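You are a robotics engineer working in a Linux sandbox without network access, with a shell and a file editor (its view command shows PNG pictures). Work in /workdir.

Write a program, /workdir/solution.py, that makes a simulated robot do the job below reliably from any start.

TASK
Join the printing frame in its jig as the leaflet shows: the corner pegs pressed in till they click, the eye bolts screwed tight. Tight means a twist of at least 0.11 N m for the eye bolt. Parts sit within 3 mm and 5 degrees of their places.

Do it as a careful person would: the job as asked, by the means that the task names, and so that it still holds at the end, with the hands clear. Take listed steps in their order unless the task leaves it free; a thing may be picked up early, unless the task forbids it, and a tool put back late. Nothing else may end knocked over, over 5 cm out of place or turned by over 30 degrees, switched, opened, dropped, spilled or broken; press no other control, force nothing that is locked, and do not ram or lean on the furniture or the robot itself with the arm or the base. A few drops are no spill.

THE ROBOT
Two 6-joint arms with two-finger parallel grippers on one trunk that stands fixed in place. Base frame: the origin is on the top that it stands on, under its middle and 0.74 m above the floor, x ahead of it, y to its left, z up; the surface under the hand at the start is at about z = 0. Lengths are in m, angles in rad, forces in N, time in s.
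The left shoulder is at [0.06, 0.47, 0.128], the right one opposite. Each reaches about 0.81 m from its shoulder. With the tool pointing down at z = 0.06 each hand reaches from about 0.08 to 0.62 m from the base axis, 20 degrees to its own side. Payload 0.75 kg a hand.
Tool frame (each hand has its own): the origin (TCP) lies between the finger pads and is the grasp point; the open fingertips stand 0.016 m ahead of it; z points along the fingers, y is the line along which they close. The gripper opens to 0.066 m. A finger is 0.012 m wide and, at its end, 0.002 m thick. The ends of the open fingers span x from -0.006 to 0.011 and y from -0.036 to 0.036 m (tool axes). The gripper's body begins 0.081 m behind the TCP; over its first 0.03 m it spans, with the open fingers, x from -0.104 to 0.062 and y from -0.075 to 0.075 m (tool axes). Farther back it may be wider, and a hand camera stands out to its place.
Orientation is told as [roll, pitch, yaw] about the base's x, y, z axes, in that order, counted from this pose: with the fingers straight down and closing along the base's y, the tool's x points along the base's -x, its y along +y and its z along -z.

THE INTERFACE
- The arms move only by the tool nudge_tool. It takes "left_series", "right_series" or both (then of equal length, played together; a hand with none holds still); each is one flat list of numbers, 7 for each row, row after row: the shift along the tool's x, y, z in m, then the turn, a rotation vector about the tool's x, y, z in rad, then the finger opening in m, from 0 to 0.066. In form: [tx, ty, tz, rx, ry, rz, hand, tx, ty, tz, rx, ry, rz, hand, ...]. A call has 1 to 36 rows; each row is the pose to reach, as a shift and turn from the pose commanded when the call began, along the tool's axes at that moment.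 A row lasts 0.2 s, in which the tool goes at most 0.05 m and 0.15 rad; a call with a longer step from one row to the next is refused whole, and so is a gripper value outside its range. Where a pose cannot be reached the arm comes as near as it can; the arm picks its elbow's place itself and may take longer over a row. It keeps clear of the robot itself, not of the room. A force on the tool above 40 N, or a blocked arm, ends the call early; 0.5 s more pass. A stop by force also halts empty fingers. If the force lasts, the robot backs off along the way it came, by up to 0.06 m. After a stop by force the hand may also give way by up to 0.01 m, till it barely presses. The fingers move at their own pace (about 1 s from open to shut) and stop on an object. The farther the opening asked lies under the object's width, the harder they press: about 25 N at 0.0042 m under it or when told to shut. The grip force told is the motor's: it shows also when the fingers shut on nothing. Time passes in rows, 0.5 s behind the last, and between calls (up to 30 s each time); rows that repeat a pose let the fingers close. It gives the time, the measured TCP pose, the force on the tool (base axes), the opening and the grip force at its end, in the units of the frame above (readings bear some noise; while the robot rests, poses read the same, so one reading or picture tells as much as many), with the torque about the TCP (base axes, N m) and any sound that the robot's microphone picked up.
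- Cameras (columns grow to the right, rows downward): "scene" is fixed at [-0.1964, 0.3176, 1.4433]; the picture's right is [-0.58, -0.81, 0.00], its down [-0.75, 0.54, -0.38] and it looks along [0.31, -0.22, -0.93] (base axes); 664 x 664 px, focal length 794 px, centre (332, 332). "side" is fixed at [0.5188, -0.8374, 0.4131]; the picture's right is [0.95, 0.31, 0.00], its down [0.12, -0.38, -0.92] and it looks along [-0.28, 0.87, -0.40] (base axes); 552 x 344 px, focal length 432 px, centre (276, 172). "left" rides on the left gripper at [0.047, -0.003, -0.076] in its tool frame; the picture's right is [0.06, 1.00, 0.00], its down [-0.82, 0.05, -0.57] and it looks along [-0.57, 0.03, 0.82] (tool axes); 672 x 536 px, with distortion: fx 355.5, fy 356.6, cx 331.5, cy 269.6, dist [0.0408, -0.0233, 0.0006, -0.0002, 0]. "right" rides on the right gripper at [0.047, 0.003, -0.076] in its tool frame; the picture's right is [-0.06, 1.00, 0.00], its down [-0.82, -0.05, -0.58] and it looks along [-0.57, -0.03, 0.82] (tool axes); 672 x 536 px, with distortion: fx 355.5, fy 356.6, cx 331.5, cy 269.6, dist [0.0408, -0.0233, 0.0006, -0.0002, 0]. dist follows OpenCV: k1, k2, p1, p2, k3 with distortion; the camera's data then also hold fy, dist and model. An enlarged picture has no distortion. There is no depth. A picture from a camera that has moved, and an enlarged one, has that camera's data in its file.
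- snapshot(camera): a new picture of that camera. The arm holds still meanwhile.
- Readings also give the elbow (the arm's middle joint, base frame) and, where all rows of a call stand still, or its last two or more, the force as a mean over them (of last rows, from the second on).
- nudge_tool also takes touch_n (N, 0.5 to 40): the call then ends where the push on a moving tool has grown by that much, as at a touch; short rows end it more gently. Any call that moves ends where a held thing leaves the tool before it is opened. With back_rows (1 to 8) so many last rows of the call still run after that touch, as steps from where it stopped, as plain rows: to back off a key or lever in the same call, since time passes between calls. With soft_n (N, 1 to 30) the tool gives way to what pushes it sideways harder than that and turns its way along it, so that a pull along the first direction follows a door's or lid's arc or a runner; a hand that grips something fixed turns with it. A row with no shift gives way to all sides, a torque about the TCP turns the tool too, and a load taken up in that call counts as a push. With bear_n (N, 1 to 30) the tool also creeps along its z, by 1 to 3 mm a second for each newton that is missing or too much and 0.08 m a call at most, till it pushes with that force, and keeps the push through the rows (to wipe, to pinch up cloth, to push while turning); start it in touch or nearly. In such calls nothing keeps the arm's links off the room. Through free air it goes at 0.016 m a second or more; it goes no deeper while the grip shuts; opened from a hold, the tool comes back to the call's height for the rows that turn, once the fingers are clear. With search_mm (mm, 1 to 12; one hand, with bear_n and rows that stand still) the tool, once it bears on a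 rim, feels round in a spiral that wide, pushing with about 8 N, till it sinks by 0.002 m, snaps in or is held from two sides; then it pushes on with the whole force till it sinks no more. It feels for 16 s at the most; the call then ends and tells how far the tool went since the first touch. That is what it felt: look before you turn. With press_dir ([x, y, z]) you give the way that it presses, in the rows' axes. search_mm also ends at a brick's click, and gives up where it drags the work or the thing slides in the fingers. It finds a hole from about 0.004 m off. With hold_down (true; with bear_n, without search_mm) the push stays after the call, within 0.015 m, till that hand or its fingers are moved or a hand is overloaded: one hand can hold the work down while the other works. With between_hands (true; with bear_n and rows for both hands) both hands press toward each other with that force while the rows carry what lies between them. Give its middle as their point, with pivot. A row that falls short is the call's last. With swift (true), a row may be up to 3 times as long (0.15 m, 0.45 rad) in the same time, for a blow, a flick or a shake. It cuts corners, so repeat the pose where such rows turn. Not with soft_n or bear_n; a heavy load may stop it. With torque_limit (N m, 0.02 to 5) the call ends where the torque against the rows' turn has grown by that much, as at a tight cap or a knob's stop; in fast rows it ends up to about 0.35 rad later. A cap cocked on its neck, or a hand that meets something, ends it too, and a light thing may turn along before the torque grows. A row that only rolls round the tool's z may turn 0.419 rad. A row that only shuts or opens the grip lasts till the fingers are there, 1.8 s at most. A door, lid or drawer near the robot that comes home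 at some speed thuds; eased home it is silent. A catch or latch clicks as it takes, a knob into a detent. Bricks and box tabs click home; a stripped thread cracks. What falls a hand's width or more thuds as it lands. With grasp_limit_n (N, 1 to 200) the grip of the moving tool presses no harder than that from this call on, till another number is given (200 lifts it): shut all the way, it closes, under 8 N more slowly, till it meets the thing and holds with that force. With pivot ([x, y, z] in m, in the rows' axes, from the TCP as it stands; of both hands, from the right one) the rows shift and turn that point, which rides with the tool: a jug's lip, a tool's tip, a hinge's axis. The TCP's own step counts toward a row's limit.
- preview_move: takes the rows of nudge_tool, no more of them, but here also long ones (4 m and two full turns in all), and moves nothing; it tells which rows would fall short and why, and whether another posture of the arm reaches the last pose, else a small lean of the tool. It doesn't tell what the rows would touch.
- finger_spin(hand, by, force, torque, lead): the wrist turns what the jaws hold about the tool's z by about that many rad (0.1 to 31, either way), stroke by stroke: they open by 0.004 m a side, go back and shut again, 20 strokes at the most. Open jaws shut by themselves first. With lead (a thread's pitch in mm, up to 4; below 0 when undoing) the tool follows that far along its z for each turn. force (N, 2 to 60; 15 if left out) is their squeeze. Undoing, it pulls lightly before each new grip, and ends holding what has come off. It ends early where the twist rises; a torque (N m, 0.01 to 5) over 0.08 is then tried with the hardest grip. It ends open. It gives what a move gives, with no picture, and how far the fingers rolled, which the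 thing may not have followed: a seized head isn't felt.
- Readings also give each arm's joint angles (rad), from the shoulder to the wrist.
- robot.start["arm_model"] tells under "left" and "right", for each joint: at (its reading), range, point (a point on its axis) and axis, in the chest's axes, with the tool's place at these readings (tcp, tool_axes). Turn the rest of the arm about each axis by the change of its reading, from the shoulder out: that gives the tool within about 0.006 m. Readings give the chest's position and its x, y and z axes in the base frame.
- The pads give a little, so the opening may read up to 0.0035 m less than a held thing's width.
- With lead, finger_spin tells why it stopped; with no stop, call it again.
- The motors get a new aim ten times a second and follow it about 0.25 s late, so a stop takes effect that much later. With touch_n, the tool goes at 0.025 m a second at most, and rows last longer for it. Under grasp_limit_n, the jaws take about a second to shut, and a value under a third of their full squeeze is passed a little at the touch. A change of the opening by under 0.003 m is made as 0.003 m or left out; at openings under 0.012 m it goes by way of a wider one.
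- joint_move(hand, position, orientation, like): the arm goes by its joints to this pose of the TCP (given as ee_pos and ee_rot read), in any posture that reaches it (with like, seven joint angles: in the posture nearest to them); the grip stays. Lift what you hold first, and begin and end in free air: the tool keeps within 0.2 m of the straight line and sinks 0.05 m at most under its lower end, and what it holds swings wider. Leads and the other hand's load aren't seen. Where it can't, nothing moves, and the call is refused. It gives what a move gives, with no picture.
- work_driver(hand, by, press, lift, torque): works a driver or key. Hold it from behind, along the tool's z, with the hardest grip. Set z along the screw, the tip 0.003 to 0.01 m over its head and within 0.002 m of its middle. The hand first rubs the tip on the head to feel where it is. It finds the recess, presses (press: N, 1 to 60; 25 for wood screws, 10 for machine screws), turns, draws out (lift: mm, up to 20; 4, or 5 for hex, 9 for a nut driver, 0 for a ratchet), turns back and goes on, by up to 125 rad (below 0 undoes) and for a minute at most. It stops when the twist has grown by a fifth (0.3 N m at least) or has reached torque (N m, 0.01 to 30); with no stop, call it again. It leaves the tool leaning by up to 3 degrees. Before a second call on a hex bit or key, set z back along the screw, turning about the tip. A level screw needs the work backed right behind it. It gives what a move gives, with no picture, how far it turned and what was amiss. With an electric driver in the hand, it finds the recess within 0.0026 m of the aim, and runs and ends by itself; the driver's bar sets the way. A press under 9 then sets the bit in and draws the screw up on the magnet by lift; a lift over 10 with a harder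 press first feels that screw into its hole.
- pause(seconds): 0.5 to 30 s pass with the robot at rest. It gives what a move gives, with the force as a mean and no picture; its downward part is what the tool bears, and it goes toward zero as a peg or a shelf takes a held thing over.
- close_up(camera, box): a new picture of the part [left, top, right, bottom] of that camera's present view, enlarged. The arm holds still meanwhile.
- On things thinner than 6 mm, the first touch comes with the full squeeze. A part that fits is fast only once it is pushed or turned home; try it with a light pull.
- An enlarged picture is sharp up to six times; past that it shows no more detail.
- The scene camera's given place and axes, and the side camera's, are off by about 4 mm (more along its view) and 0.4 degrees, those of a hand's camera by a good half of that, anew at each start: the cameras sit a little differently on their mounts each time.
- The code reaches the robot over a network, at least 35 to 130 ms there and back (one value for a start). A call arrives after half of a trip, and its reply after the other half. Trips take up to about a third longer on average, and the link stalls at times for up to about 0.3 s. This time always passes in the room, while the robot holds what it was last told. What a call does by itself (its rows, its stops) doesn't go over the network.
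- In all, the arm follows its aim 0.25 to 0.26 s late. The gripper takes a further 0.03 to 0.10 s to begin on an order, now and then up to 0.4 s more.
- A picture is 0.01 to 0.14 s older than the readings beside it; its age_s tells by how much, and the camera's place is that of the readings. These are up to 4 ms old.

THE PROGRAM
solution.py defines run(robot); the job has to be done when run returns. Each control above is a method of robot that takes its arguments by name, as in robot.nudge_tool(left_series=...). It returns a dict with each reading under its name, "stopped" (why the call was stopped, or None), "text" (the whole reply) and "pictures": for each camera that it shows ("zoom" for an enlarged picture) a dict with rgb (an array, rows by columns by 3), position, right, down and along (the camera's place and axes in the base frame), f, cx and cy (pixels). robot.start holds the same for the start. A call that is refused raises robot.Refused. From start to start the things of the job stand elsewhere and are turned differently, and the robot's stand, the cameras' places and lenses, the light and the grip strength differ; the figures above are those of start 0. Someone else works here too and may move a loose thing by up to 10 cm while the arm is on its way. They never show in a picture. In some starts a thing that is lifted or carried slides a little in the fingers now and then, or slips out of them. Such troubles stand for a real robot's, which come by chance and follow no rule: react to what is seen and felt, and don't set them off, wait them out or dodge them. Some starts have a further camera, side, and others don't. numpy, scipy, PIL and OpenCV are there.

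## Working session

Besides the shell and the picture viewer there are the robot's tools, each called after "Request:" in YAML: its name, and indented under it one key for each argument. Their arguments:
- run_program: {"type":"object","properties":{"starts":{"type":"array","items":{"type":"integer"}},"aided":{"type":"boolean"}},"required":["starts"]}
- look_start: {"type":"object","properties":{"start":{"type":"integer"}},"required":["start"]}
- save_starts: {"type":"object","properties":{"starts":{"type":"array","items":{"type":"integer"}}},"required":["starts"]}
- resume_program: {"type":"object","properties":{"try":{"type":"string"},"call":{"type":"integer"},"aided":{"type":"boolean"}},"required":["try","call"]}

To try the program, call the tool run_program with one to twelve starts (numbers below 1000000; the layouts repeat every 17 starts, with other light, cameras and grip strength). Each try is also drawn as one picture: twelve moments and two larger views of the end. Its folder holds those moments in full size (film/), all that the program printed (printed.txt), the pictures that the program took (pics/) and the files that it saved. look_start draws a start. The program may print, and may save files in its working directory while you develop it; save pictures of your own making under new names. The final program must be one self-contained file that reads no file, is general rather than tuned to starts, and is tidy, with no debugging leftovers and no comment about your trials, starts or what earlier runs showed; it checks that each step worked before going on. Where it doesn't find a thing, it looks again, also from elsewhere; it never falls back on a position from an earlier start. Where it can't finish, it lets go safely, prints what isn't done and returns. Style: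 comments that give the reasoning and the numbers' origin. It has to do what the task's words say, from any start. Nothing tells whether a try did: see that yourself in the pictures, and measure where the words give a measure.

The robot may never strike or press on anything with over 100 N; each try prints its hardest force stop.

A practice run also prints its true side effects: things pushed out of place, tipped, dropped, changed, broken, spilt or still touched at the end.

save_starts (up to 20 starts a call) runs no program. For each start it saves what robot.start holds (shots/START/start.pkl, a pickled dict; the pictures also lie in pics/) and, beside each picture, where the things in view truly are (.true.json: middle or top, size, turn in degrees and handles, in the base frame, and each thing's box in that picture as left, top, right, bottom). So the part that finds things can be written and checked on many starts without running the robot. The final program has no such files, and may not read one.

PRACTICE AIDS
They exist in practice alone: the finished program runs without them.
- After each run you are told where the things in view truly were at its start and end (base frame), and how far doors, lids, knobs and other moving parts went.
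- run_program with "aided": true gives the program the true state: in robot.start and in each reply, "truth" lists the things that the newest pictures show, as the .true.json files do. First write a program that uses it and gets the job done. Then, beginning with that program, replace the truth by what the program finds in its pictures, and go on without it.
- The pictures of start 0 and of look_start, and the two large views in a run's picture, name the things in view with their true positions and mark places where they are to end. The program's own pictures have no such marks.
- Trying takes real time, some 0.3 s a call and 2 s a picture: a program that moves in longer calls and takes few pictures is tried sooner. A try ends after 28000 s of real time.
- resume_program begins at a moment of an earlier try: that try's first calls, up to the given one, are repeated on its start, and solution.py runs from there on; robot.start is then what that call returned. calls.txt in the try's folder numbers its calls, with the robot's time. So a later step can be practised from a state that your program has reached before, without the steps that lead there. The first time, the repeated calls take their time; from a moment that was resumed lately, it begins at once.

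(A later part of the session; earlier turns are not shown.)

Request:
run_program:
  starts: [312,313,314,315,316,317,318,319,320,321,322,323]

```text
start 312: the program ran to its end; ended at 1696 s after 7745 calls; force stops 0; side effects: none; picture: runs/046_start312/film.png
truly, at the start (base frame, m): pale long bar middle [0.303, 0.221, 0.012], turned -1.0 degrees; dark long bar middle [0.262, 0.278, 0.012], turned -2.0 degrees; short bar middle [0.178, -0.192, 0.012], turned -101.0 degrees; short bar middle [0.467, -0.266, 0.012], turned -119.0 degrees; corner peg middle [0.289, -0.43, 0.008], turned -157.0 degrees; corner peg middle [0.321, -0.171, 0.008], turned 123.0 degrees; corner peg middle [0.187, -0.267, 0.008], turned 12.0 degrees; corner peg middle [0.407, -0.165, 0.008], turned -20.0 degrees; eye bolt middle [0.446, 0.389, 0.007], turned -99.0 degrees; eye bolt middle [0.359, 0.428, 0.007], turned 46.0 degrees; frame leaflet middle [0.576, 0.114, 0.133], turned -90.0 degrees; eye bolt holder middle [0.335, 0.37, 0.012], turned -90.0 degrees; peg holder middle [0.335, -0.37, 0.015], turned -90.0 degrees
truly, at the end (base frame, m): pale long bar middle [0.303, 0.221, 0.012], turned -1.0 degrees; dark long bar middle [0.179, 0.29, 0.015], turned 2.0 degrees; short bar middle [0.178, -0.192, 0.012], turned -101.0 degrees; short bar middle [0.467, -0.266, 0.012], turned -119.0 degrees; corner peg middle [0.289, -0.43, 0.008], turned -157.0 degrees; corner peg middle [0.321, -0.171, 0.008], turned 123.0 degrees; corner peg middle [0.187, -0.267, 0.008], turned 12.0 degrees; corner peg middle [0.407, -0.165, 0.008], turned -20.0 degrees; eye bolt middle [0.446, 0.389, 0.007], turned -99.0 degrees; eye bolt middle [0.359, 0.428, 0.007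], turned 46.0 degrees; peg holder middle [0.335, -0.37, 0.015], turned -90.0 degrees; eye bolt holder middle [0.335, 0.37, 0.012], turned -90.0 degrees; lid middle [0.67, -0.61, 0.081], turned -80.0 degrees; empty brown ink tub middle [0.67, -0.61, 0.041], turned -80.0 degrees; frame leaflet middle [0.576, 0.114, 0.133], turned -90.0 degrees
Setback: a dark bar has slipped from the fingers.
Setback: a dark bar isn't where it was.
Setback: a dark bar isn't where it was.
Setback: a dark bar isn't where it was.
Setback: a dark bar isn't where it was.
Setback: a dark bar isn't where it was.
Setback: a dark bar isn't where it was.
Setback: a dark bar isn't where it was.
Setback: a dark bar isn't where it was.
Setback: a dark bar isn't where it was.
Setback: a dark bar isn't where it was.
Setback: a dark bar has slipped from the fingers.
Not done: dark long bar, pale long bar, left short bar, right short bar, far left peg, near left peg, far right peg, near right peg, left eye bolt, right eye bolt.

start 313: the program ran to its end; ended at 1459 s after 999 calls; force stops 0; side effects: none; picture: runs/046_start313/film.png
truly, at the start (base frame, m): pale long bar middle [0.225, 0.202, 0.012], turned 171.0 degrees; dark long bar middle [0.226, 0.29, 0.012], turned 170.0 degrees; short bar middle [0.134, -0.146, 0.012], turned 82.0 degrees; short bar middle [0.232, -0.254, 0.012], turned -65.0 degrees; corner peg middle [0.481, -0.197, 0.008], turned -38.0 degrees; corner peg middle [0.396, -0.324, 0.008], turned -56.0 degrees; corner peg middle [0.355, -0.452, 0.008], turned 134.0 degrees; corner peg middle [0.444, -0.312, 0.008], turned -167.0 degrees; eye bolt middle [0.411, 0.03, 0.019], turned 16.0 degrees; eye bolt middle [0.44, 0.434, 0.007], turned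 -57.0 degrees; peg holder middle [0.335, -0.37, 0.015], turned -90.0 degrees; frame leaflet middle [0.585, 0.102, 0.133], turned -84.0 degrees; eye bolt holder middle [0.335, 0.37, 0.012], turned -90.0 degrees
truly, at the end (base frame, m): pale long bar middle [0.26, 0.001, 0.024], turned 90.0 degrees; dark long bar middle [0.41, 0.001, 0.024], turned -90.0 degrees; short bar middle [0.336, 0.106, 0.024], turned 90.0 degrees; short bar middle [0.335, -0.104, 0.024], turned -90.0 degrees; corner peg middle [0.411, 0.106, 0.031], turned -81.0 degrees; corner peg middle [0.261, 0.106, 0.031], turned -151.0 degrees; corner peg middle [0.26, -0.104, 0.031], turned 132.0 degrees; corner peg middle [0.41, -0.104, 0.031], turned -89.0 degrees; eye bolt middle [0.411, 0.051, 0.046], turned 120.0 degrees; eye bolt middle [0.41, -0.049, 0.046], turned 0.0 degrees; peg holder middle [0.335, -0.37, 0.015], turned -90.0 degrees; eye bolt holder middle [0.335, 0.37, 0.012], turned -90.0 degrees; lid middle [0.67, -0.61, 0.081], turned -80.0 degrees; empty brown ink tub middle [0.67, -0.61, 0.041], turned -80.0 degrees
The frame is joined.

start 314: the program ran to its end; ended at 1883 s after 1294 calls; force stops 0; side effects: none; picture: runs/046_start314/film.png
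truly, at the start (base frame, m): pale long bar middle [0.319, 0.221, 0.012], turned 4.0 degrees; dark long bar middle [0.364, 0.291, 0.012], turned -1.0 degrees; short bar middle [0.127, -0.168, 0.012], turned -127.0 degrees; short bar middle [0.439, -0.258, 0.012], turned -110.0 degrees; corner peg middle [0.496, -0.138, 0.008], turned 36.0 degrees; corner peg middle [0.203, -0.346, 0.008], turned 95.0 degrees; corner peg middle [0.406, -0.381, 0.008], turned 40.0 degrees; corner peg middle [0.422, -0.466, 0.008], turned -100.0 degrees; eye bolt middle [0.334, 0.1, 0.019], turned 86.0 degrees; eye bolt middle [0.4, 0.444, 0.007], turned 32.0 degrees; peg holder middle [0.39, -0.346, 0.015], turned -89.0 degrees; frame leaflet middle [0.634, 0.058, 0.133], turned -93.0 degrees; eye bolt holder middle [0.335, 0.37, 0.012], turned -90.0 degrees; lid middle [0.67, -0.61, 0.081], turned -80.0 degrees; empty brown ink tub middle [0.67, -0.61, 0.041], turned -80.0 degrees
truly, at the end (base frame, m): pale long bar middle [0.26, 0.0, 0.024], turned 90.0 degrees; dark long bar middle [0.41, -0.001, 0.024], turned -91.0 degrees; short bar middle [0.335, 0.105, 0.024], turned -90.0 degrees; short bar middle [0.334, -0.105, 0.024], turned -90.0 degrees; corner peg middle [0.411, 0.104, 0.031], turned -140.0 degrees; corner peg middle [0.26, 0.105, 0.031], turned -120.0 degrees; corner peg middle [0.409, -0.106, 0.032], turned 147.0 degrees; corner peg middle [0.259, -0.105, 0.031], turned 135.0 degrees; eye bolt middle [0.41, 0.049, 0.046], turned -2.0 degrees; eye bolt middle [0.409, -0.051, 0.046], turned -135.0 degrees; eye bolt holder middle [0.335, 0.37, 0.012], turned -90.0 degrees; peg holder middle [0.39, -0.346, 0.015], turned -89.0 degrees; lid middle [0.67, -0.61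, 0.081], turned -80.0 degrees; empty brown ink tub middle [0.67, -0.61, 0.041], turned -80.0 degrees
Setback: a short bar has slipped from the fingers.
Setback: a bolt has slipped from the fingers.
Setback: a bolt isn't where it was.
Setback: there is no room to stand a bolt up.
The frame is joined.

start 315: the program ran to its end; ended at 1381 s after 1068 calls; force stops 0; side effects: none; picture: runs/046_start315/film.png
truly, at the start (base frame, m): pale long bar middle [0.118, 0.153, 0.012], turned -6.0 degrees; dark long bar middle [0.307, 0.26, 0.012], turned 0.0 degrees; short bar middle [0.508, -0.348, 0.012], turned 36.0 degrees; short bar middle [0.221, -0.297, 0.012], turned 169.0 degrees; corner peg middle [0.118, -0.206, 0.008], turned -72.0 degrees; corner peg middle [0.159, -0.35, 0.008], turned -136.0 degrees; corner peg middle [0.359, -0.28, 0.008], turned 0.0 degrees; corner peg middle [0.393, -0.504, 0.008], turned -31.0 degrees; eye bolt middle [0.173, 0.364, 0.007], turned -78.0 degrees; eye bolt middle [0.423, 0.048, 0.007], turned -52.0 degrees; frame leaflet middle [0.576, 0.049, 0.133], turned -94.0 degrees; peg holder middle [0.285, -0.42, 0.015], turned -90.0 degrees; eye bolt holder middle [0.285, 0.32, 0.012], turned -90.0 degrees
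truly, at the end (base frame, m): pale long bar middle [0.21, -0.049, 0.024], turned -90.0 degrees; dark long bar middle [0.36, -0.049, 0.024], turned -91.0 degrees; short bar middle [0.284, -0.154, 0.024], turned 90.0 degrees; short bar middle [0.285, 0.056, 0.024], turned 90.0 degrees; corner peg middle [0.21, 0.056, 0.031], turned -35.0 degrees; corner peg middle [0.359, -0.154, 0.031], turned 143.0 degrees; corner peg middle [0.361, 0.056, 0.031], turned -139.0 degrees; corner peg middle [0.209, -0.154, 0.031], turned 129.0 degrees; eye bolt middle [0.359, -0.099, 0.046], turned 14.0 degrees; eye bolt middle [0.36, 0.001, 0.046], turned -1.0 degrees; peg holder middle [0.285, -0.42, 0.015], turned -90.0 degrees; eye bolt holder middle [0.285, 0.32, 0.012], turned -90.0 degrees; lid middle [0.62, -0.66, 0.081], turned -80.0 degrees; empty brown ink tub middle [0.62, -0.66, 0.041], turned -80.0 degrees
Setback: a pale bar has slipped from the fingers.
The frame is joined.

start 316: the program ran to its end; ended at 1310 s after 1027 calls; force stops 0; side effects: none; picture: runs/046_start316/film.png
truly, at the start (base frame, m): pale long bar middle [0.293, 0.232, 0.012], turned -2.0 degrees; dark long bar middle [0.157, 0.293, 0.012], turned -3.0 degrees; short bar middle [0.081, -0.258, 0.012], turned -165.0 degrees; short bar middle [0.52, -0.398, 0.012], turned 170.0 degrees; corner peg middle [0.293, -0.191, 0.008], turned -63.0 degrees; corner peg middle [0.251, -0.442, 0.008], turned 152.0 degrees; corner peg middle [0.443, -0.258, 0.008], turned -105.0 degrees; corner peg middle [0.36, -0.17, 0.008], turned -135.0 degrees; eye bolt middle [0.413, 0.161, 0.007], turned 97.0 degrees; eye bolt middle [0.191, 0.161, 0.007], turned 96.0 degrees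; peg holder middle [0.285, -0.37, 0.015], turned -90.0 degrees; frame leaflet middle [0.581, 0.035, 0.133], turned -96.0 degrees; eye bolt holder middle [0.285, 0.37, 0.012], turned -90.0 degrees
truly, at the end (base frame, m): pale long bar middle [0.21, 0.0, 0.024], turned 90.0 degrees; dark long bar middle [0.36, -0.001, 0.024], turned -91.0 degrees; short bar middle [0.285, 0.105, 0.024], turned -90.0 degrees; short bar middle [0.284, -0.105, 0.024], turned -90.0 degrees; corner peg middle [0.21, 0.105, 0.031], turned -54.0 degrees; corner peg middle [0.209, -0.105, 0.031], turned 146.0 degrees; corner peg middle [0.359, -0.106, 0.031], turned 137.0 degrees; corner peg middle [0.361, 0.104, 0.032], turned -77.0 degrees; eye bolt middle [0.36, 0.049, 0.046], turned 44.0 degrees; eye bolt middle [0.359, -0.051, 0.046], turned 1.0 degrees; peg holder middle [0.285, -0.37, 0.015], turned -90.0 degrees; eye bolt holder middle [0.285, 0.37, 0.012], turned -90.0 degrees; lid middle [0.62, -0.61, 0.081], turned -80.0 degrees; empty brown ink tub middle [0.62, -0.61, 0.041], turned -80.0 degrees
The frame is joined.

start 317: the program ran to its end; ended at 1516 s after 1251 calls; force stops 0; side effects: none; picture: runs/046_start317/film.png
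truly, at the start (base frame, m): pale long bar middle [0.376, 0.294, 0.012], turned -6.0 degrees; dark long bar middle [0.305, 0.375, 0.012], turned 0.0 degrees; short bar middle [0.149, 0.016, 0.012], turned 173.0 degrees; short bar middle [0.166, -0.276, 0.012], turned 11.0 degrees; corner peg middle [0.467, -0.227, 0.008], turned 12.0 degrees; corner peg middle [0.485, -0.292, 0.008], turned -42.0 degrees; corner peg middle [0.261, -0.101, 0.008], turned 98.0 degrees; corner peg middle [0.474, 0.033, 0.008], turned 49.0 degrees; eye bolt middle [0.325, 0.081, 0.019], turned 27.0 degrees; eye bolt middle [0.24, 0.441, 0.007], turned -133.0 degrees; peg holder middle [0.335, -0.27, 0.015], turned -90.0 degrees; frame leaflet middle [0.634, 0.077, 0.133], turned -94.0 degrees; eye bolt holder middle [0.335, 0.47, 0.012], turned -90.0 degrees
truly, at the end (base frame, m): pale long bar middle [0.26, 0.101, 0.024], turned -90.0 degrees; dark long bar middle [0.41, 0.1, 0.024], turned 89.0 degrees; short bar middle [0.335, 0.205, 0.024], turned -90.0 degrees; short bar middle [0.334, -0.004, 0.024], turned 90.0 degrees; corner peg middle [0.409, -0.005, 0.031], turned 178.0 degrees; corner peg middle [0.259, -0.004, 0.031], turned 165.0 degrees; corner peg middle [0.26, 0.206, 0.031], turned -92.0 degrees; corner peg middle [0.411, 0.205, 0.031], turned 86.0 degrees; eye bolt middle [0.41, 0.15, 0.046], turned -1.0 degrees; eye bolt middle [0.409, 0.05, 0.046], turned 0.0 degrees; eye bolt holder middle [0.335, 0.47, 0.012], turned -90.0 degrees; peg holder middle [0.335, -0.27, 0.015], turned -90.0 degrees; lid middle [0.67, -0.51, 0.081], turned -80.0 degrees; empty brown ink tub middle [0.67, -0.51, 0.041], turned -80.0 degrees
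Setback: the pale long bar has come to lie beside its place.
Setback: a pale bar isn't where it was.
Setback: a bolt has slipped from the fingers.
The frame is joined.

start 318: the program ran to its end; ended at 1369 s after 1037 calls; force stops 0; side effects: none; picture: runs/046_start318/film.png
truly, at the start (base frame, m): pale long bar middle [0.328, 0.285, 0.012], turned 167.0 degrees; dark long bar middle [0.282, 0.366, 0.012], turned -1.0 degrees; short bar middle [0.345, -0.133, 0.012], turned -92.0 degrees; short bar middle [0.356, -0.232, 0.012], turned 82.0 degrees; corner peg middle [0.132, -0.239, 0.008], turned 160.0 degrees; corner peg middle [0.373, -0.36, 0.008], turned 134.0 degrees; corner peg middle [0.201, -0.274, 0.008], turned -161.0 degrees; corner peg middle [0.439, -0.035, 0.008], turned 81.0 degrees; eye bolt middle [0.232, 0.148, 0.019], turned 128.0 degrees; eye bolt middle [0.337, 0.509, 0.007], turned -167.0 degrees; frame leaflet middle [0.581, 0.029, 0.133], turned -91.0 degrees; peg holder middle [0.285, -0.32, 0.015], turned -90.0 degrees; eye bolt holder middle [0.273, 0.464, 0.012], turned -76.0 degrees
truly, at the end (base frame, m): pale long bar middle [0.21, 0.05, 0.024], turned 90.0 degrees; dark long bar middle [0.36, 0.051, 0.024], turned 90.0 degrees; short bar middle [0.286, 0.156, 0.024], turned 90.0 degrees; short bar middle [0.284, -0.054, 0.024], turned -90.0 degrees; corner peg middle [0.21, 0.155, 0.031], turned -121.0 degrees; corner peg middle [0.21, -0.055, 0.031], turned 148.0 degrees; corner peg middle [0.36, -0.054, 0.031], turned 135.0 degrees; corner peg middle [0.361, 0.156, 0.032], turned -83.0 degrees; eye bolt middle [0.361, 0.101, 0.046], turned -1.0 degrees; eye bolt middle [0.36,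 0.001, 0.046], turned 123.0 degrees; eye bolt holder middle [0.273, 0.464, 0.012], turned -76.0 degrees; peg holder middle [0.285, -0.32, 0.015], turned -90.0 degrees; lid middle [0.62, -0.56, 0.081], turned -80.0 degrees; empty brown ink tub middle [0.62, -0.56, 0.041], turned -80.0 degrees
The frame is joined.

start 319: the program ran to its end; ended at 1635 s after 1153 calls; force stops 0; side effects: none; picture: runs/046_start319/film.png
truly, at the start (base frame, m): pale long bar middle [0.184, 0.238, 0.012], turned -2.0 degrees; dark long bar middle [0.328, 0.33, 0.012], turned -6.0 degrees; short bar middle [0.385, -0.416, 0.012], turned 97.0 degrees; short bar middle [0.484, -0.225, 0.012], turned -92.0 degrees; corner peg middle [0.227, -0.243, 0.008], turned -31.0 degrees; corner peg middle [0.156, -0.327, 0.008], turned -94.0 degrees; corner peg middle [0.271, -0.267, 0.008], turned 18.0 degrees; corner peg middle [0.279, -0.196, 0.008], turned -91.0 degrees; eye bolt middle [0.38, 0.211, 0.007], turned -75.0 degrees; eye bolt middle [0.229, 0.152, 0.019], turned -111.0 degrees; peg holder middle [0.285, -0.32, 0.015], turned -90.0 degrees; frame leaflet middle [0.559, 0.04, 0.133], turned -92.0 degrees; lid middle [0.62, -0.56, 0.081], turned -80.0 degrees; empty brown ink tub middle [0.62, -0.56, 0.041], turned -80.0 degrees
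truly, at the end (base frame, m): pale long bar middle [0.21, 0.051, 0.024], turned 90.0 degrees; dark long bar middle [0.36, 0.051, 0.024], turned 89.0 degrees; short bar middle [0.284, -0.054, 0.024], turned -90.0 degrees; short bar middle [0.285, 0.156, 0.024], turned -90.0 degrees; corner peg middle [0.21, 0.156, 0.031], turned -132.0 degrees; corner peg middle [0.209, -0.054, 0.031], turned 128.0 degrees; corner peg middle [0.359, -0.054, 0.031], turned 126.0 degrees; corner peg middle [0.361, 0.156, 0.031], turned -130.0 degrees; eye bolt middle [0.36, 0.101, 0.046], turned -1.0 degrees; eye bolt middle [0.359, 0.001, 0.046], turned -1.0 degrees; eye bolt holder middle [0.285, 0.42, 0.012], turned -90.0 degrees; peg holder middle [0.285, -0.32, 0.015], turned -90.0 degrees; lid middle [0.62, -0.56, 0.081], turned -80.0 degrees; empty brown ink tub middle [0.62, -0.56, 0.041], turned -80.0 degrees
Setback: a bolt has slipped from the fingers.
Setback: a bolt has slipped from the fingers.
The frame is joined.

start 320: the program ran to its end; ended at 1481 s after 1266 calls; force stops 0; side effects: none; picture: runs/046_start320/film.png
truly, at the start (base frame, m): pale long bar middle [0.185, 0.301, 0.012], turned -165.0 degrees; dark long bar middle [0.469, 0.374, 0.012], turned -168.0 degrees; short bar middle [0.25, -0.183, 0.012], turned 80.0 degrees; short bar middle [0.525, -0.324, 0.012], turned 5.0 degrees; corner peg middle [0.503, -0.109, 0.008], turned -56.0 degrees; corner peg middle [0.214, 0.045, 0.015], turned -168.0 degrees; corner peg middle [0.172, -0.303, 0.008], turned 110.0 degrees; corner peg middle [0.222, -0.066, 0.008], turned -37.0 degrees; eye bolt middle [0.373, 0.568, 0.007], turned -95.0 degrees; eye bolt middle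 [0.46, 0.476, 0.007], turned 145.0 degrees; peg holder middle [0.335, -0.27, 0.015], turned -90.0 degrees; eye bolt holder middle [0.335, 0.47, 0.012], turned -90.0 degrees; frame leaflet middle [0.631, 0.063, 0.133], turned -91.0 degrees
truly, at the end (base frame, m): pale long bar middle [0.26, 0.101, 0.024], turned 90.0 degrees; dark long bar middle [0.41, 0.1, 0.024], turned -90.0 degrees; short bar middle [0.336, 0.206, 0.024], turned -90.0 degrees; short bar middle [0.334, -0.004, 0.024], turned -90.0 degrees; corner peg middle [0.409, -0.005, 0.031], turned 170.0 degrees; corner peg middle [0.411, 0.205, 0.032], turned 67.0 degrees; corner peg middle [0.259, -0.004, 0.031], turned -160.0 degrees; corner peg middle [0.26, 0.206, 0.031], turned -160.0 degrees; eye bolt middle [0.41, 0.05, 0.046], turned 2.0 degrees; eye bolt middle [0.411, 0.15, 0.046], turned 16.0 degrees; eye bolt holder middle [0.335, 0.47, 0.012], turned -90.0 degrees; peg holder middle [0.335, -0.27, 0.015], turned -90.0 degrees; lid middle [0.67, -0.51, 0.081], turned -80.0 degrees; empty brown ink tub middle [0.67, -0.51, 0.041], turned -80.0 degrees
The frame is joined.

start 321: the program ran to its end; ended at 1617 s after 1284 calls; force stops 0; side effects: none; picture: runs/046_start321/film.png
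truly, at the start (base frame, m): pale long bar middle [0.526, 0.427, 0.012], turned -121.0 degrees; dark long bar middle [0.256, 0.625, 0.012], turned -14.0 degrees; short bar middle [0.376, -0.063, 0.012], turned -34.0 degrees; short bar middle [0.168, -0.327, 0.012], turned -106.0 degrees; corner peg middle [0.156, -0.127, 0.008], turned 87.0 degrees; corner peg middle [0.29, -0.248, 0.008], turned -59.0 degrees; corner peg middle [0.12, -0.059, 0.008], turned 107.0 degrees; corner peg middle [0.329, -0.317, 0.008], turned -103.0 degrees; eye bolt middle [0.114, 0.33, 0.007], turned -118.0 degrees; eye bolt middle [0.389, 0.1, 0.019], turned -35.0 degrees; lid middle [0.62, -0.46, 0.081], turned -80.0 degrees; empty brown ink tub middle [0.62, -0.46, 0.041], turned -80.0 degrees; eye bolt holder middle [0.285, 0.52, 0.012], turned -90.0 degrees; peg holder middle [0.252, -0.212, 0.015], turned -78.0 degrees; frame leaflet middle [0.593, 0.068, 0.133], turned -88.0 degrees
truly, at the end (base frame, m): pale long bar middle [0.21, 0.15, 0.024], turned 90.0 degrees; dark long bar middle [0.36, 0.151, 0.024], turned -91.0 degrees; short bar middle [0.286, 0.255, 0.024], turned 90.0 degrees; short bar middle [0.284, 0.045, 0.024], turned 90.0 degrees; corner peg middle [0.211, 0.255, 0.031], turned -79.0 degrees; corner peg middle [0.359, 0.046, 0.031], turned 177.0 degrees; corner peg middle [0.361, 0.256, 0.031], turned 103.0 degrees; corner peg middle [0.209, 0.045, 0.031], turned -178.0 degrees; eye bolt middle [0.359, 0.101, 0.046], turned 164.0 degrees; eye bolt middle [0.36, 0.201, 0.046], turned -1.0 degrees; eye bolt holder middle [0.285, 0.52, 0.012], turned -90.0 degrees; lid middle [0.62, -0.46, 0.081], turned -80.0 degrees; empty brown ink tub middle [0.62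, -0.46, 0.041], turned -80.0 degrees; peg holder middle [0.252, -0.212, 0.015], turned -78.0 degrees
Setback: a short bar has slipped from the fingers.
Setback: a short bar isn't where it was.
The frame is joined.

start 322: the program ran to its end; ended at 1401 s after 1054 calls; force stops 0; side effects: none; picture: runs/046_start322/film.png
truly, at the start (base frame, m): pale long bar middle [0.309, 0.363, 0.012], turned 0.0 degrees; dark long bar middle [0.465, 0.434, 0.012], turned 175.0 degrees; short bar middle [0.262, -0.097, 0.012], turned -90.0 degrees; short bar middle [0.123, -0.297, 0.012], turned 95.0 degrees; corner peg middle [0.421, -0.204, 0.008], turned 85.0 degrees; corner peg middle [0.241, -0.275, 0.008], turned -114.0 degrees; corner peg middle [0.435, 0.032, 0.008], turned 153.0 degrees; corner peg middle [0.362, -0.303, 0.008], turned 88.0 degrees; eye bolt middle [0.387, 0.566, 0.007], turned 39.0 degrees; eye bolt middle [0.348, 0.195, 0.019], turned 149.0 degrees; lid middle [0.62, -0.46, 0.081], turned -80.0 degrees; empty brown ink tub middle [0.62, -0.46, 0.041], turned -80.0 degrees; peg holder middle [0.285, -0.22, 0.015], turned -90.0 degrees; eye bolt holder middle [0.285, 0.52, 0.012], turned -90.0 degrees; frame leaflet middle [0.601, 0.168, 0.133], turned -90.0 degrees
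truly, at the end (base frame, m): pale long bar middle [0.21, 0.151, 0.024], turned -90.0 degrees; dark long bar middle [0.36, 0.151, 0.024], turned 90.0 degrees; short bar middle [0.285, 0.256, 0.024], turned 90.0 degrees; short bar middle [0.284, 0.046, 0.024], turned -90.0 degrees; corner peg middle [0.21, 0.256, 0.031], turned -99.0 degrees; corner peg middle [0.359, 0.046, 0.031], turned 170.0 degrees; corner peg middle [0.36, 0.256, 0.031], turned 82.0 degrees; corner peg middle [0.209, 0.046, 0.031], turned 173.0 degrees; eye bolt middle [0.359, 0.101, 0.046], turned 14.0 degrees; eye bolt middle [0.36, 0.201, 0.046], turned -17.0 degrees; eye bolt holder middle [0.285, 0.52, 0.012], turned -90.0 degrees; lid middle [0.62, -0.46, 0.081], turned -80.0 degrees; peg holder middle [0.285, -0.22, 0.015], turned -90.0 degrees; empty brown ink tub middle [0.62, -0.46, 0.041], turned -80.0 degrees; frame leaflet middle [0.601, 0.168, 0.133], turned -90.0 degrees
The frame is joined.

start 323: the program ran to its end; ended at 1633 s after 1182 calls; force stops 0; side effects: none; picture: runs/046_start323/film.png
truly, at the start (base frame, m): pale long bar middle [0.223, 0.27, 0.012], turned 6.0 degrees; dark long bar middle [0.315, 0.394, 0.012], turned 0.0 degrees; short bar middle [0.297, -0.387, 0.012], turned -95.0 degrees; short bar middle [0.297, -0.127, 0.012], turned 55.0 degrees; corner peg middle [0.407, -0.278, 0.008], turned -36.0 degrees; corner peg middle [0.414, -0.03, 0.008], turned 23.0 degrees; corner peg middle [0.13, -0.183, 0.008], turned -117.0 degrees; corner peg middle [0.302, -0.218, 0.008], turned 6.0 degrees; eye bolt middle [0.325, 0.518, 0.007], turned -46.0 degrees; eye bolt middle [0.268, 0.337, 0.007], turned -46.0 degrees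; peg holder middle [0.285, -0.27, 0.015], turned -90.0 degrees; frame leaflet middle [0.574, 0.197, 0.133], turned -84.0 degrees; eye bolt holder middle [0.251, 0.482, 0.012], turned -68.0 degrees
truly, at the end (base frame, m): pale long bar middle [0.209, 0.101, 0.024], turned 90.0 degrees; dark long bar middle [0.359, 0.101, 0.024], turned 90.0 degrees; short bar middle [0.284, -0.004, 0.024], turned -90.0 degrees; short bar middle [0.285, 0.206, 0.024], turned 90.0 degrees; corner peg middle [0.209, -0.004, 0.031], turned 174.0 degrees; corner peg middle [0.36, 0.206, 0.031], turned 160.0 degrees; corner peg middle [0.209, 0.206, 0.031], turned -96.0 degrees; corner peg middle [0.359, -0.004, 0.031], turned -153.0 degrees; eye bolt middle [0.359, 0.051, 0.046], turned 61.0 degrees; eye bolt middle [0.36, 0.151, 0.046], turned -1.0 degrees; eye bolt holder middle [0.251, 0.482, 0.012], turned -68.0 degrees; peg holder middle [0.285, -0.27, 0.015], turned -90.0 degrees; lid middle [0.62, -0.51, 0.081], turned -80.0 degrees; empty brown ink tub middle [0.62, -0.51, 0.041], turned -80.0 degrees; frame leaflet middle [0.574, 0.197, 0.133], turned -84.0 degrees
Setback: a peg has tipped in the fingers.
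The frame is joined.
```

```bash
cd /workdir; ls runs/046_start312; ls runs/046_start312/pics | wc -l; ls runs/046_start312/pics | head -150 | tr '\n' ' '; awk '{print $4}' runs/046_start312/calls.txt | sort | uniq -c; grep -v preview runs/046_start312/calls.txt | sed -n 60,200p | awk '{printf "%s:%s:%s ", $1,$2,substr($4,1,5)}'
```

```text
calls.txt
film
film.png
pics
printed.txt
solution.py
368
000_left.json 000_left.png 000_right.json 000_right.png 000_scene.json 000_scene.png 000_side.json 000_side.png 015_zoom.json 015_zoom.png 016_zoom.json 016_zoom.png 017_zoom.json 017_zoom.png 018_zoom.json 018_zoom.png 019_zoom.json 019_zoom.png 020_zoom.json 020_zoom.png 021_zoom.json 021_zoom.png 022_zoom.json 022_zoom.png 023_zoom.json 023_zoom.png 034_left.json 034_left.png 038_left.json 038_left.png 042_left.json 042_left.png 048_right.json 048_right.png 052_right.json 052_right.png 056_right.json 056_right.png 075_left.json 075_left.png 076_zoom.json 076_zoom.png 106_zoom.json 106_zoom.png 107_zoom.json 107_zoom.png 108_zoom.json 108_zoom.png 109_zoom.json 109_zoom.png 110_zoom.json 110_zoom.png 111_zoom.json 111_zoom.png 112_zoom.json 112_zoom.png 113_zoom.json 113_zoom.png 114_zoom.json 114_zoom.png 123_left.json 123_left.png 124_zoom.json 124_zoom.png 1336_left.json 1336_left.png 1337_zoom.json 1337_zoom.png 1364_left.json 1364_left.png 1365_zoom.json 1365_zoom.png 1378_zoom.json 1378_zoom.png 1379_zoom.json 1379_zoom.png 1380_zoom.json 1380_zoom.png 1381_zoom.json 1381_zoom.png 1382_zoom.json 1382_zoom.png 1383_zoom.json 1383_zoom.png 1384_zoom.json 1384_zoom.png 1385_zoom.json 1385_zoom.png 1386_zoom.json 1386_zoom.png 1395_left.json 1395_left.png 1396_zoom.json 1396_zoom.png 2169_left.json 2169_left.png 2170_zoom.json 2170_zoom.png 2199_left.json 2199_left.png 2200_zoom.json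 2200_zoom.png 2213_zoom.json 2213_zoom.png 2214_zoom.json 2214_zoom.png 2215_zoom.json 2215_zoom.png 2216_zoom.json 2216_zoom.png 2217_zoom.json 2217_zoom.png 2218_zoom.json 2218_zoom.png 2219_zoom.json 2219_zoom.png 2220_zoom.json 2220_zoom.png 2221_zoom.json 2221_zoom.png 2292_left.json 2292_left.png 2293_zoom.json 2293_zoom.png 2907_left.json 2907_left.png 2908_zoom.json 2908_zoom.png 2931_left.json 2931_left.png 2932_zoom.json 2932_zoom.png 2945_zoom.json 2945_zoom.png 2946_zoom.json 2946_zoom.png 2947_zoom.json 2947_zoom.png 2948_zoom.json 2948_zoom.png 2949_zoom.json 2949_zoom.png 2950_zoom.json 2950_zoom.png 2951_zoom.json 2951_zoom.png 2952_zoom.json 2952_zoom.png 2953_zoom.json 2953_zoom.png     141 close_up
    310 joint_move
    195 nudge_tool
   7060 preview_move
     39 snapshot
72:132.2:joint 73:133.5:nudge 74:134.3:joint 75:135.3:joint 76:139.9:nudge 77:140.7:joint 78:141.6:nudge 79:142.4:joint 80:144.6:nudge 81:147.6:nudge 82:153.8:nudge 83:155.9:nudge 84:162.2:nudge 85:164.4:nudge 86:164.5:close 87:164.6:close 88:164.8:close 89:164.9:close 90:165.0:close 91:165.2:close 92:165.3:close 93:165.5:close 94:165.6:close 95:167.9:nudge 96:174.1:nudge 97:176.3:nudge 98:182.5:nudge 99:209.0:nudge 100:209.8:joint 101:209.8:snaps 102:210.3:close 774:283.8:nudge 775:284.6:joint 776:284.6:snaps 777:285.2:close 778:302.6:joint 779:303.4:joint 780:304.2:joint 781:305.0:joint 782:305.8:joint 783:306.6:joint 784:307.4:joint 785:308.2:joint 786:308.9:joint 787:309.7:joint 788:310.5:joint 789:311.2:joint 790:312.4:nudge 791:313.2:joint 792:314.1:joint 793:318.5:nudge 794:319.3:joint 795:320.1:joint 796:320.9:joint 797:321.8:joint 798:322.6:joint 799:323.3:joint 800:324.1:joint 801:324.9:joint 802:326.1:nudge 803:326.9:joint 804:327.7:joint 805:328.5:joint 806:328.6:snaps 807:328.9:close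 808:334.2:joint 809:335.0:joint 810:335.8:joint 811:336.6:joint 812:337.4:joint 813:341.9:nudge 814:345.7:nudge 815:351.9:nudge 816:354.1:nudge 817:360.2:nudge 818:362.4:nudge 819:362.5:close 820:362.6:close 821:362.8:close 822:362.9:close 823:363.0:close 824:363.2:close 825:363.3:close 826:363.4:close 827:363.6:close 828:365.8:nudge 829:372.0:nudge 830:374.2:nudge 831:380.4:nudge 892:388.5:nudge 893:389.3:joint 894:389.4:snaps 895:389.9:close 1300:424.3:nudge 1301:425.1:joint 1302:425.1:snaps 1303:425.7:close 1304:426.8:joint 1305:427.6:joint 1306:428.4:joint 1307:429.1:joint 1308:429.9:joint 1309:430.7:joint 1310:431.5:joint 1311:432.3:joint 1312:433.1:joint 1313:434.4:nudge 1314:435.3:joint 1315:436.2:joint 1316:439.4:nudge 1317:440.2:joint 1318:441.0:joint 1319:442.0:joint 1320:442.8:joint 1321:443.5:joint 1322:444.3:joint 1323:445.1:joint 1324:445.9:joint 1325:447.0:nudge 1326:447.8:joint 1327:448.6:joint 1328:449.5:joint 1329:449.6:snaps 1330:449.8:close 1331:455.2:joint 1332:456.1:joint 1333:456.9:joint 1334:457.7:joint 1335:458.5:joint 1336:463.0:nudge 1337:466.8:nudge 1338:473.0:nudge 1339:475.2:nudge 1340:481.4:nudge 1341:483.5:nudge 1342:483.6:close 1343:483.7:close 1344:483.9:close 1345:484.0:close 1346:484.2:close 1347:484.3:close 
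```

View /workdir/runs/046_start312/film.png

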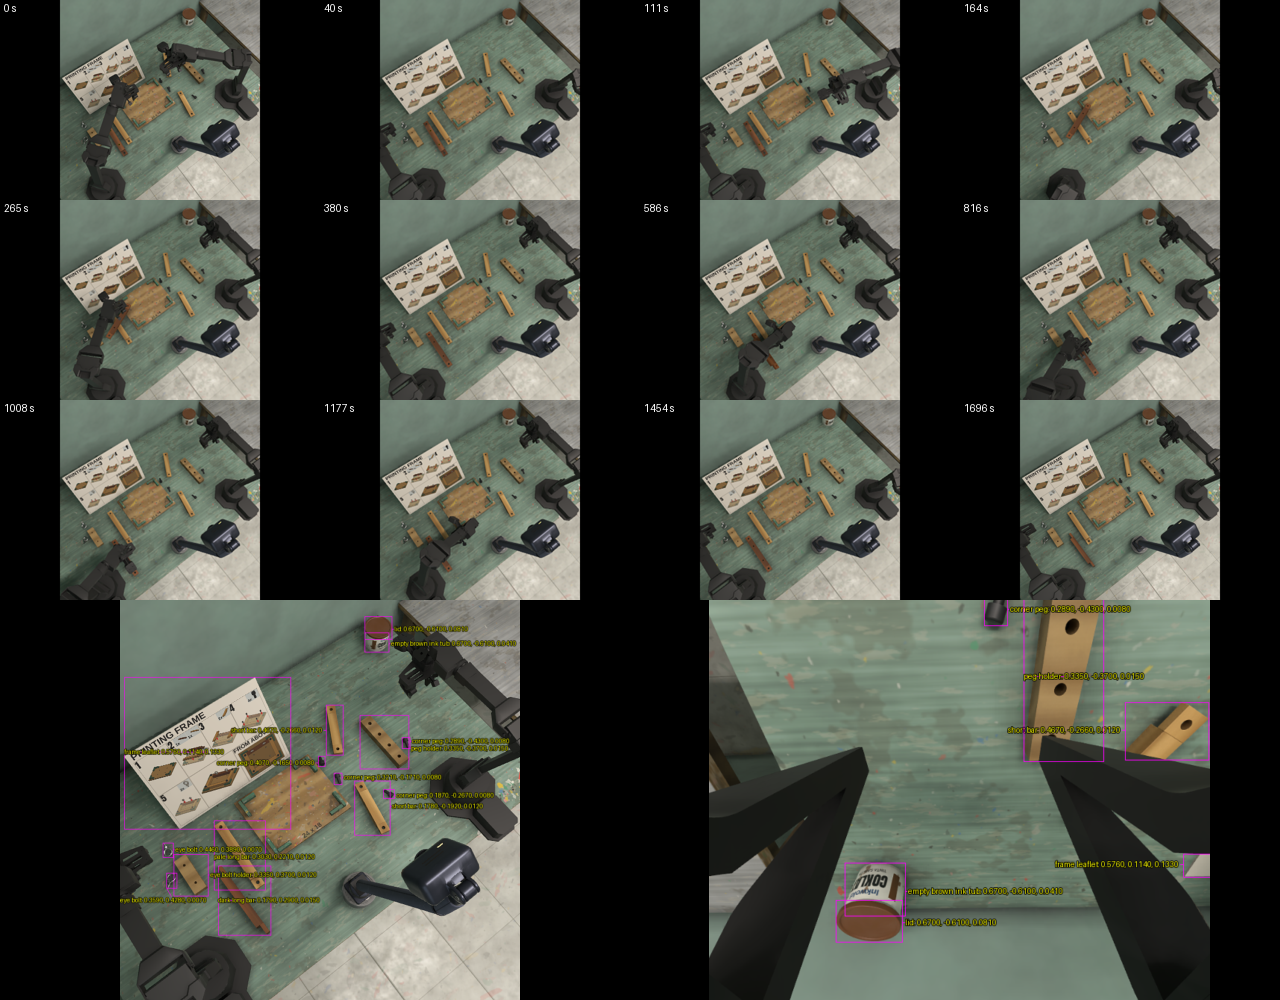

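```bash
cd /workdir/dev; cat parts/i_look.py parts/j_plan.py
```

```text
# ---------------------------------------------------------------- looking about

def upright(spot, yaw, tilt=0.0, lean=0.0):
    """A hand's pose. At yaw 0 its camera is toward the robot; tilt lowers the camera's side."""
    return pose(turn(Z * yaw) @ DOWN @ turn(-Y * tilt) @ turn(X * lean), spot)


class Lookout:
    """Keeps track of the things, with the scene camera and both hands."""

    def __init__(self, robot):
        self.robot, self.whole = robot, View.of(robot.start["pictures"]["scene"])
        self.arms = [Arm(robot, side) for side in ("left", "right")]
        self.room = Room([arm.chain.shoulder for arm in self.arms])
        for arm in self.arms:
            arm.room = self.room
            arm.rise(0)  # from here on its aim is known

    def use(self, arm):
        """Only one arm is over the work at a time."""
        for other in self.arms:
            if other is not arm:
                other.fold()

    def scene(self, box, margin):
        """A part of the scene camera's view, enlarged, with the arms and a margin blanked out."""
        view = View.of(self.robot.close_up(camera="scene", box=box.tolist())["pictures"]["zoom"])
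        view.T[:3, 3] = self.whole.eye
        for arm in self.arms:
            balls = arm.balls(arm.q)
            view.hide([(x, y, z) + circle(10) * (1.1 * r + margin) for x, y, z, r in balls if r])
            view.hide([carry(arm.hand, body) for body in Fingers(arm.width).bodies()],
                      int(margin * view.scale(arm.hand[:3, 3])))
        return view

    def scene_of(self, thing):
        """A box of 112 pixels is enlarged six times, which is as far as it stays sharp."""
        size = self.whole.hidden.shape[::-1]
        half = max(56, (thing.shape.radius + 0.02) * self.whole.scale(thing.middle))
        centre = np.clip(self.whole.project(thing.middle), half, np.subtract(size, half))
        return self.scene(np.r_[centre - half, centre + half], 0.0015)

    def views(self, arm, thing):
        """The thing as the hand's camera and the scene camera see it; each mends the other's
        poor sense of depth."""
        return [self.room.sight(view, thing) for view in (arm.look(), self.scene_of(thing))]

    def survey(self):
        """A plan of the whole bench at 0.6 mm a pixel, from nine enlarged pictures.

        Meanwhile the arms swing back behind the bench's edge, inward since a wall may be near.
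        """
        self.use(None)
        for arm in self.arms:
            arm.fold(2.7 * arm.inward)
            arm.follow(arm.sweep(np.array([2.7 * arm.inward, 0.2, 1.3, 0, 1.6, 0])))
        plan = plan_view(self.whole.eye, (-0.06, -0.8), (0.8, 0.86), 0.0006)
        size = np.tile(self.whole.hidden.shape[::-1], 2)
        for corner in itertools.product((0, 0.328, 0.655), repeat=2):
            paste(plan, self.scene(np.r_[corner, np.add(corner, 0.345)] * size, 0.022))
        for arm in self.arms:
            arm.fold()
        return plan

    def hover(self, spot, distance):
        """Point a hand at a spot from that distance, each time from another side. Gives its arm,
        or None where no hand can get there."""
        choices = []
        for arm, yaw, tilt in itertools.product(self.arms, headings(60), (0, -0.35, -0.7)):
            H = upright(spot, yaw, tilt) @ shift(-Z * distance)
            if arm.ease(H) > 0 and self.room.clearance(arm.balls(arm.true.solve(H), OPEN)) > 0.012:
                choices.append((self.room.tries(H) - tilt - min(arm.ease(H), 0.3), arm, H))
        for _, arm, H in sorted(choices, key=lambda choice: choice[0]):
            if arm.permits(H):
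                self.room.tried.append(H)
                self.use(arm)
                arm.opening = OPEN
                arm.travel(H)
                return arm

    def recount(self, lost):
        """Find the things anew, since one has moved; lost has the spots where one was last.
        Until a peg is in, even the bars in the jig may have been knocked out of place."""
        plan, room = self.survey(), self.room
        pinned = any(thing.mounted for thing in room.of_kind("peg"))
        for thing in [thing for thing in room.things if not (thing.mounted and pinned)]:
            view = room.sight(plan, thing)
            T, merit, sighted = thing.shape.fit(thing.T, [view], thing.shape.slack(False))
            if sighted > 0.5 and (merit < 0.75 * min(1, thing.merit)
                                  or norm(carry(T, thing.shape.middle) - thing.middle) > 0.003):
                room.things.remove(thing)
                lost = lost + [thing.middle]
        room.spot(plan)
        self.search(lost)

    def search(self, lost):
        """Look with the hands for what the scene camera doesn't show: twice where a thing was
        last, then round the jig's corners and the other things that may hide it."""
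        room = self.room
        corners = carry(room.jig.T, box_corners((-0.1, -0.07, 0), (0.1, 0.07, 0))[::2])
        others = [t.middle for t in room.things if t.kind not in SMALL and not t.mounted]
        for spot in [*lost, *lost, *corners, *others]:
            with contextlib.suppress(Setback):
                arm = room.lacking() and self.hover(spot * (1, 1, 0), 0.14)
                if arm:
                    view = arm.look()
                    plan = plan_view(view.eye, spot[:2] - 0.2, spot[:2] + 0.2, 0.0006)
                    paste(plan, view)
                    room.spot(plan)

    def calibrate(self, arm):
        """A few looks at the ground with the wrist set differently tell an arm's errors apart."""
        self.use(arm)
        waist = heading(self.room.jig.middle - arm.chain.shoulder)
        looks = (0.36, 0, 0, 0), (0.3, 0.3, 1.4, -0.5), (0.45, 0.2, -0.6, 0.3)
        for out, swing_by, yaw, tilt in looks:
            angle = waist + swing_by * arm.inward
            spot = arm.chain.shoulder * (1, 1, 0) + turn(Z * angle) @ (out, 0, 0.1)
            arm.travel(upright(spot, angle + yaw * arm.inward, tilt))
            arm.look()


# ---------------------------------------------------------------- planning a move

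SWUNG = 0.45  # at this angle to the fingers a held bolt's tip shows past its collar
STEEPEST = 1.08  # tilted more than this, the gripper's body comes down to the fingertips' height
Hold = collections.namedtuple("Hold", "cost arm grasp width opening goal release")


def cheapest(holds):
    return min(holds, key=lambda hold: hold.cost, default=None)


def tilt_of(T):
    return between(T[:3, 2], -Z)


def swing_angle(in_hand):
    """How far a held bolt points away from the fingers' line, about their closing line."""
    return np.arctan2(-in_hand[0, 2], -in_hand[2, 2])


def swung(in_hand, angle=SWUNG):
    """The held bolt turned to that angle about the two spots that the fingers pinch."""
    in_hand = in_hand @ flat(0, 0, EyeBolt.HEAD, np.pi * (in_hand[1, 0] < 0))
    return in_hand @ pose(turn(X * (angle - swing_angle(in_hand)))) @ shift(-Z * EyeBolt.HEAD)


class Planner:
    """Chooses the arm, the grasp and, where no one grasp serves at both ends, a stopover.

    A grasp is the hand's pose in the thing's axes. The wrist can't lie flat on the bench, so a
    peg or bolt is stood up by taking it with the hand tilted one way and tilting it the other.
    """

    def __init__(self, room, arms, thing):
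        self.room, self.arms, self.thing, self.shape = room, arms, thing, thing.shape

    def grasps(self, T):
        """(cost, grasp, width) for the thing resting at T."""
        if self.thing.kind not in SMALL:
            axes, face = self.shape.faces[self.shape.quarter(T)]
            _, half, top = face.corners.max(0)
            alongs, tilts = (0, 0.02, -0.02, 0.04, -0.04), (0, 0.25, -0.25, 0.5, -0.5)
            depths, yaws = (0.015, 0.009), headings(180)
            for along, depth, yaw, tilt in itertools.product(alongs, depths, yaws, tilts):
                yield (12 * abs(along) + 60 * (0.015 - depth),
                       axes @ upright((along, 0, top - depth), yaw, tilt), 2 * half)
            return
        corners, sites = carry(T, self.shape.corners), self.shape.SITES
        floor = max(corners[:, 2].min(), self.room.ground.height(corners).min())
        yaws, tilts = headings(30 if abs(T[2, 2]) > 0.9 else 180), self.shape.TILTS
        for (along, askew, width, cost), yaw, tilt in itertools.product(sites, yaws, tilts):
            H = upright(carry(T, Z * along), heading(T[:3, 2]) + askew + yaw, tilt)
            if width == EyeBolt.EYE and abs(H[:3, 1] @ T[:3, 1]) > 0.25:
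                continue  # the fingers would tip the eye over
            # The fingertips pass its axis as far as their lower corner allows, or just barely.
            depth = (H[2, 3] - floor - 0.0018 - 0.005 * abs(np.sin(tilt))) / np.cos(tilt)
            yield cost, inv(T) @ H @ shift(Z * min(depth, 0.002 if askew > 1 else 0.005)), width
            if depth > 0.003 and abs(tilt) < 0.4:
                yield cost + 1, inv(T) @ H @ shift(Z * 0.001), width

    def final_grasp(self, hold, goal):
        """A bolt that is to stand will be swung in line with the fingers. For that they must hold
        the rim of its eye squarely, 3 mm from their ends or more; else None."""
        if self.thing.kind != "bolt" or goal[2, 2] < 0.9 or hold.arm.held:
            return hold.grasp
        eye = carry(inv(hold.grasp), Z * self.shape.HEAD)
        if abs(hold.grasp[2, 1]) < 0.05 and norm(eye + 0.005 * Z) < 0.002:
            return inv(swung(inv(hold.grasp)))

    def strain(self, arm, H):
        """How awkward a pose of the hand is; infinite where it can't be had."""
        ease = min(arm.ease(H), arm.ease(above(H))) if tilt_of(H) < STEEPEST else -1
        return np.inf if ease < 0 else tilt_of(H) ** 2 + 1.5 * max(0, 0.3 - ease)

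    def opening(self, hold, T, gaps):
        """The widest opening that has room at T, of those that leave these gaps a side; or None.
        The room is shared out between the fingers' inner and outer sides."""
        low, high = (hold.arm.true.solve(at @ hold.grasp) for at in (T, above(T)))
        for spare in gaps:
            opening = hold.width + 2 * spare
            balls = np.vstack([hold.arm.balls(low, opening),
                               hold.arm.balls(low, opening + spare - 0.002),
                               hold.arm.balls(high, opening) + (0, 0, 0, 0.004)])
            if self.room.clearance(balls, [self.thing]) > 0.001:
                return opening if hold.arm.permits(T @ hold.grasp) else None

    def takes(self, T, choices):
        """Those of the holds in choices that can take the thing at T, with their openings."""
        for hold in choices:
            cost = hold.cost + self.strain(hold.arm, T @ hold.grasp)
            opening = cost < np.inf and self.opening(hold, T, (0.007, 0.004, 0.002))
            if opening:
                cost += 0.004 / (opening - hold.width) + 0.7 * self.room.tries(T @ hold.grasp)
                yield hold._replace(cost=cost, opening=opening)

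    def leaves(self, goals, choices):
        """Those that can leave it at one of the goals, each with the goal that suits it best."""
        for hold in choices:
            grasp = self.final_grasp(hold, goals[0])
            costs = [] if grasp is None else [self.strain(hold.arm, goal @ grasp) for goal in goals]
            for k in np.argsort(costs)[:np.isfinite(costs).sum()]:
                release = self.opening(hold._replace(grasp=grasp), goals[k], (0.005, 0.003))
                if release:
                    cost = hold.cost + costs[k] + 0.5 * norm(gap(hold.grasp, grasp)[3:])
                    yield hold._replace(cost=cost, goal=goals[k], release=release)
                    break

    def holds(self, T):
        return [Hold(cost, arm, grasp, width, 0, None, 0)
                for cost, grasp, width in self.grasps(T) for arm in self.arms]

    def direct(self, goals):
        """The best hold that takes the thing to one of the goals, or None."""
        if self.thing.kind == "bolt" and self.thing.askew:
            return None  # its eye can't be gripped truly enough
        holds = self.takes(self.thing.T, self.holds(self.thing.T))
        return cheapest(self.leaves(goals, holds))

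    def vacant(self, T):
        """Whether the thing would lie flat at T, and apart from the others."""
        balls = moved_balls(T, self.shape.balls)
        outside = self.room.ground.board_distance(balls[:, :3])
        # Only a bar may stop over on the jig, in the lane between the long bars' places.
        lane = np.abs(carry(inv(self.room.jig.T), balls[:, :3])[:, 1]).max() < 0.04
        lane = lane and outside.max() < 0.01 and self.thing.kind not in SMALL
        if outside.min() < 0.015 and not lane:
            return False
        return self.room.clearance(balls, [self.thing, self.room.jig], floor=-1) > 0.015

    def stopover(self, firsts, resting, goals=None):
        """The best of the holds in firsts that lays the thing down, turned like resting, on a
        spot from which it could be taken on to one of the goals; or None."""
        level = self.shape.at_rest()
        legs = [(list(firsts), resting)]
        if goals is not None:
            legs.append((list(self.leaves(goals, self.holds(level))), level))
        grid = ground_grid((0.07, self.room.low[1] + 0.1), (0.5, self.room.high[1] - 0.1), 0.02)
        grid[..., 2] = self.room.ground.height(grid)
        spots = np.array([shift(point) for point in grid.reshape(-1, 3)])
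        spots = np.concatenate([spots @ flat(0, 0, 0, yaw) for yaw in headings(15)])
        # A quick first ranking: the wrist is at ease 0.25 to 0.53 m from the shoulder.
        rank = 0.3 * norm(spots[:, :3, 3] - self.thing.middle, axis=1)
        for holds, T in legs:
            costs = [np.full(len(spots), np.inf)]
            for hold in holds:
                H, shoulder = T @ hold.grasp, hold.arm.chain.shoulder
                out = norm((spots @ (H @ (0, 0, -0.22, 1)))[:, :3] - shoulder, axis=1)
                excess = np.maximum(np.abs(out - 0.39) - 0.14, 0)
                cost = hold.cost + tilt_of(H) ** 2 + 8 * excess
                costs.append(np.where(excess < 0.06, cost, np.inf))
            rank += np.min(costs, 0)
        found = []
        ranked = spots[np.argsort(rank)[:np.isfinite(rank).sum()]]
        for spot in itertools.islice((spot for spot in ranked if self.vacant(spot @ level)), 400):
            onward = sum(min((hold.cost for hold in self.takes(spot @ T, holds)), default=np.inf)
                         for holds, T in legs[1:])
            hold = onward < np.inf and cheapest(self.leaves([spot @ resting], legs[0][0]))
            if hold:
                found.append(hold._replace(cost=hold.cost + onward))
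            if len(found) == 4:
                break
        return cheapest(found)

    def resting(self, T):
        """How a thing taken at T is laid down at the origin, heading along x. A bar with the wrong
        face up is leant over till it tips on: from its side at 0.72 rad, from its back at 0.95."""
        if self.thing.kind not in SMALL:
            quarter = self.shape.quarter(T)
            roll = quarter * np.pi / 2 - np.sign(quarter) * (0, 0.9, 1.04)[abs(quarter)]
            return above(self.shape.grounded(turn(X * roll)), 0.001 * abs(quarter))
        if self.thing.kind == "peg":
            return self.shape.at_rest() @ flat(0, 0, 0, np.arctan2(T[2, 0], T[2, 1]))
        return self.shape.grounded(turn(-Z * heading(T[:3, 2])) @ T[:3, :3])

    def drag(self):
        """For a thing that no grasp has room for: an arm, the pose of its shut fingers on the thing
        (in a bolt's eye), and the shift that draws it into the open; or None."""
        thing, room, points = self.thing, self.room, self.thing.points
        spot = carry(thing.T, Z * self.shape.HEAD) if thing.kind in SMALL else thing.middle
        spot[2] += {"bolt": 0, "peg": 0.008}.get(thing.kind, 0.012)

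        def blocked(steps):
            return (room.relief(points + steps[:, None], room.fixed) > points[:, 2] + 0.003).mean()

        choices = []
        for way in circle(12) * 0.035:
            cost = (100 * blocked(np.outer((0.2, 0.5, 1), way))
                    + 20 * blocked(way + circle(8) * 0.02) + 3 * norm(spot + way - room.jig.middle))
            for arm, yaw, tilt in itertools.product(self.arms, headings(30), (0, 0.35, -0.35)):
                path = [upright(spot + way * share, yaw, tilt) for share in (0, 0.5, 1)]
                strain = max(self.strain(arm, H) for H in path)
                gaps = (room.clearance(arm.balls(arm.true.solve(H), 0), [thing]) for H in path)
                if strain < np.inf and min(gaps) > 0.001:
                    choices.append((cost + strain + room.tries(path[-1]), arm, path[0], way))
        for _, arm, H, way in sorted(choices, key=lambda choice: choice[0]):
            if arm.permits(H) and arm.permits(shift(way) @ H):
                return arm, H, way

    def by_stopover(self, goals):
        T = self.thing.T
        return self.stopover(self.takes(T, self.holds(T)), self.resting(T), goals)
```

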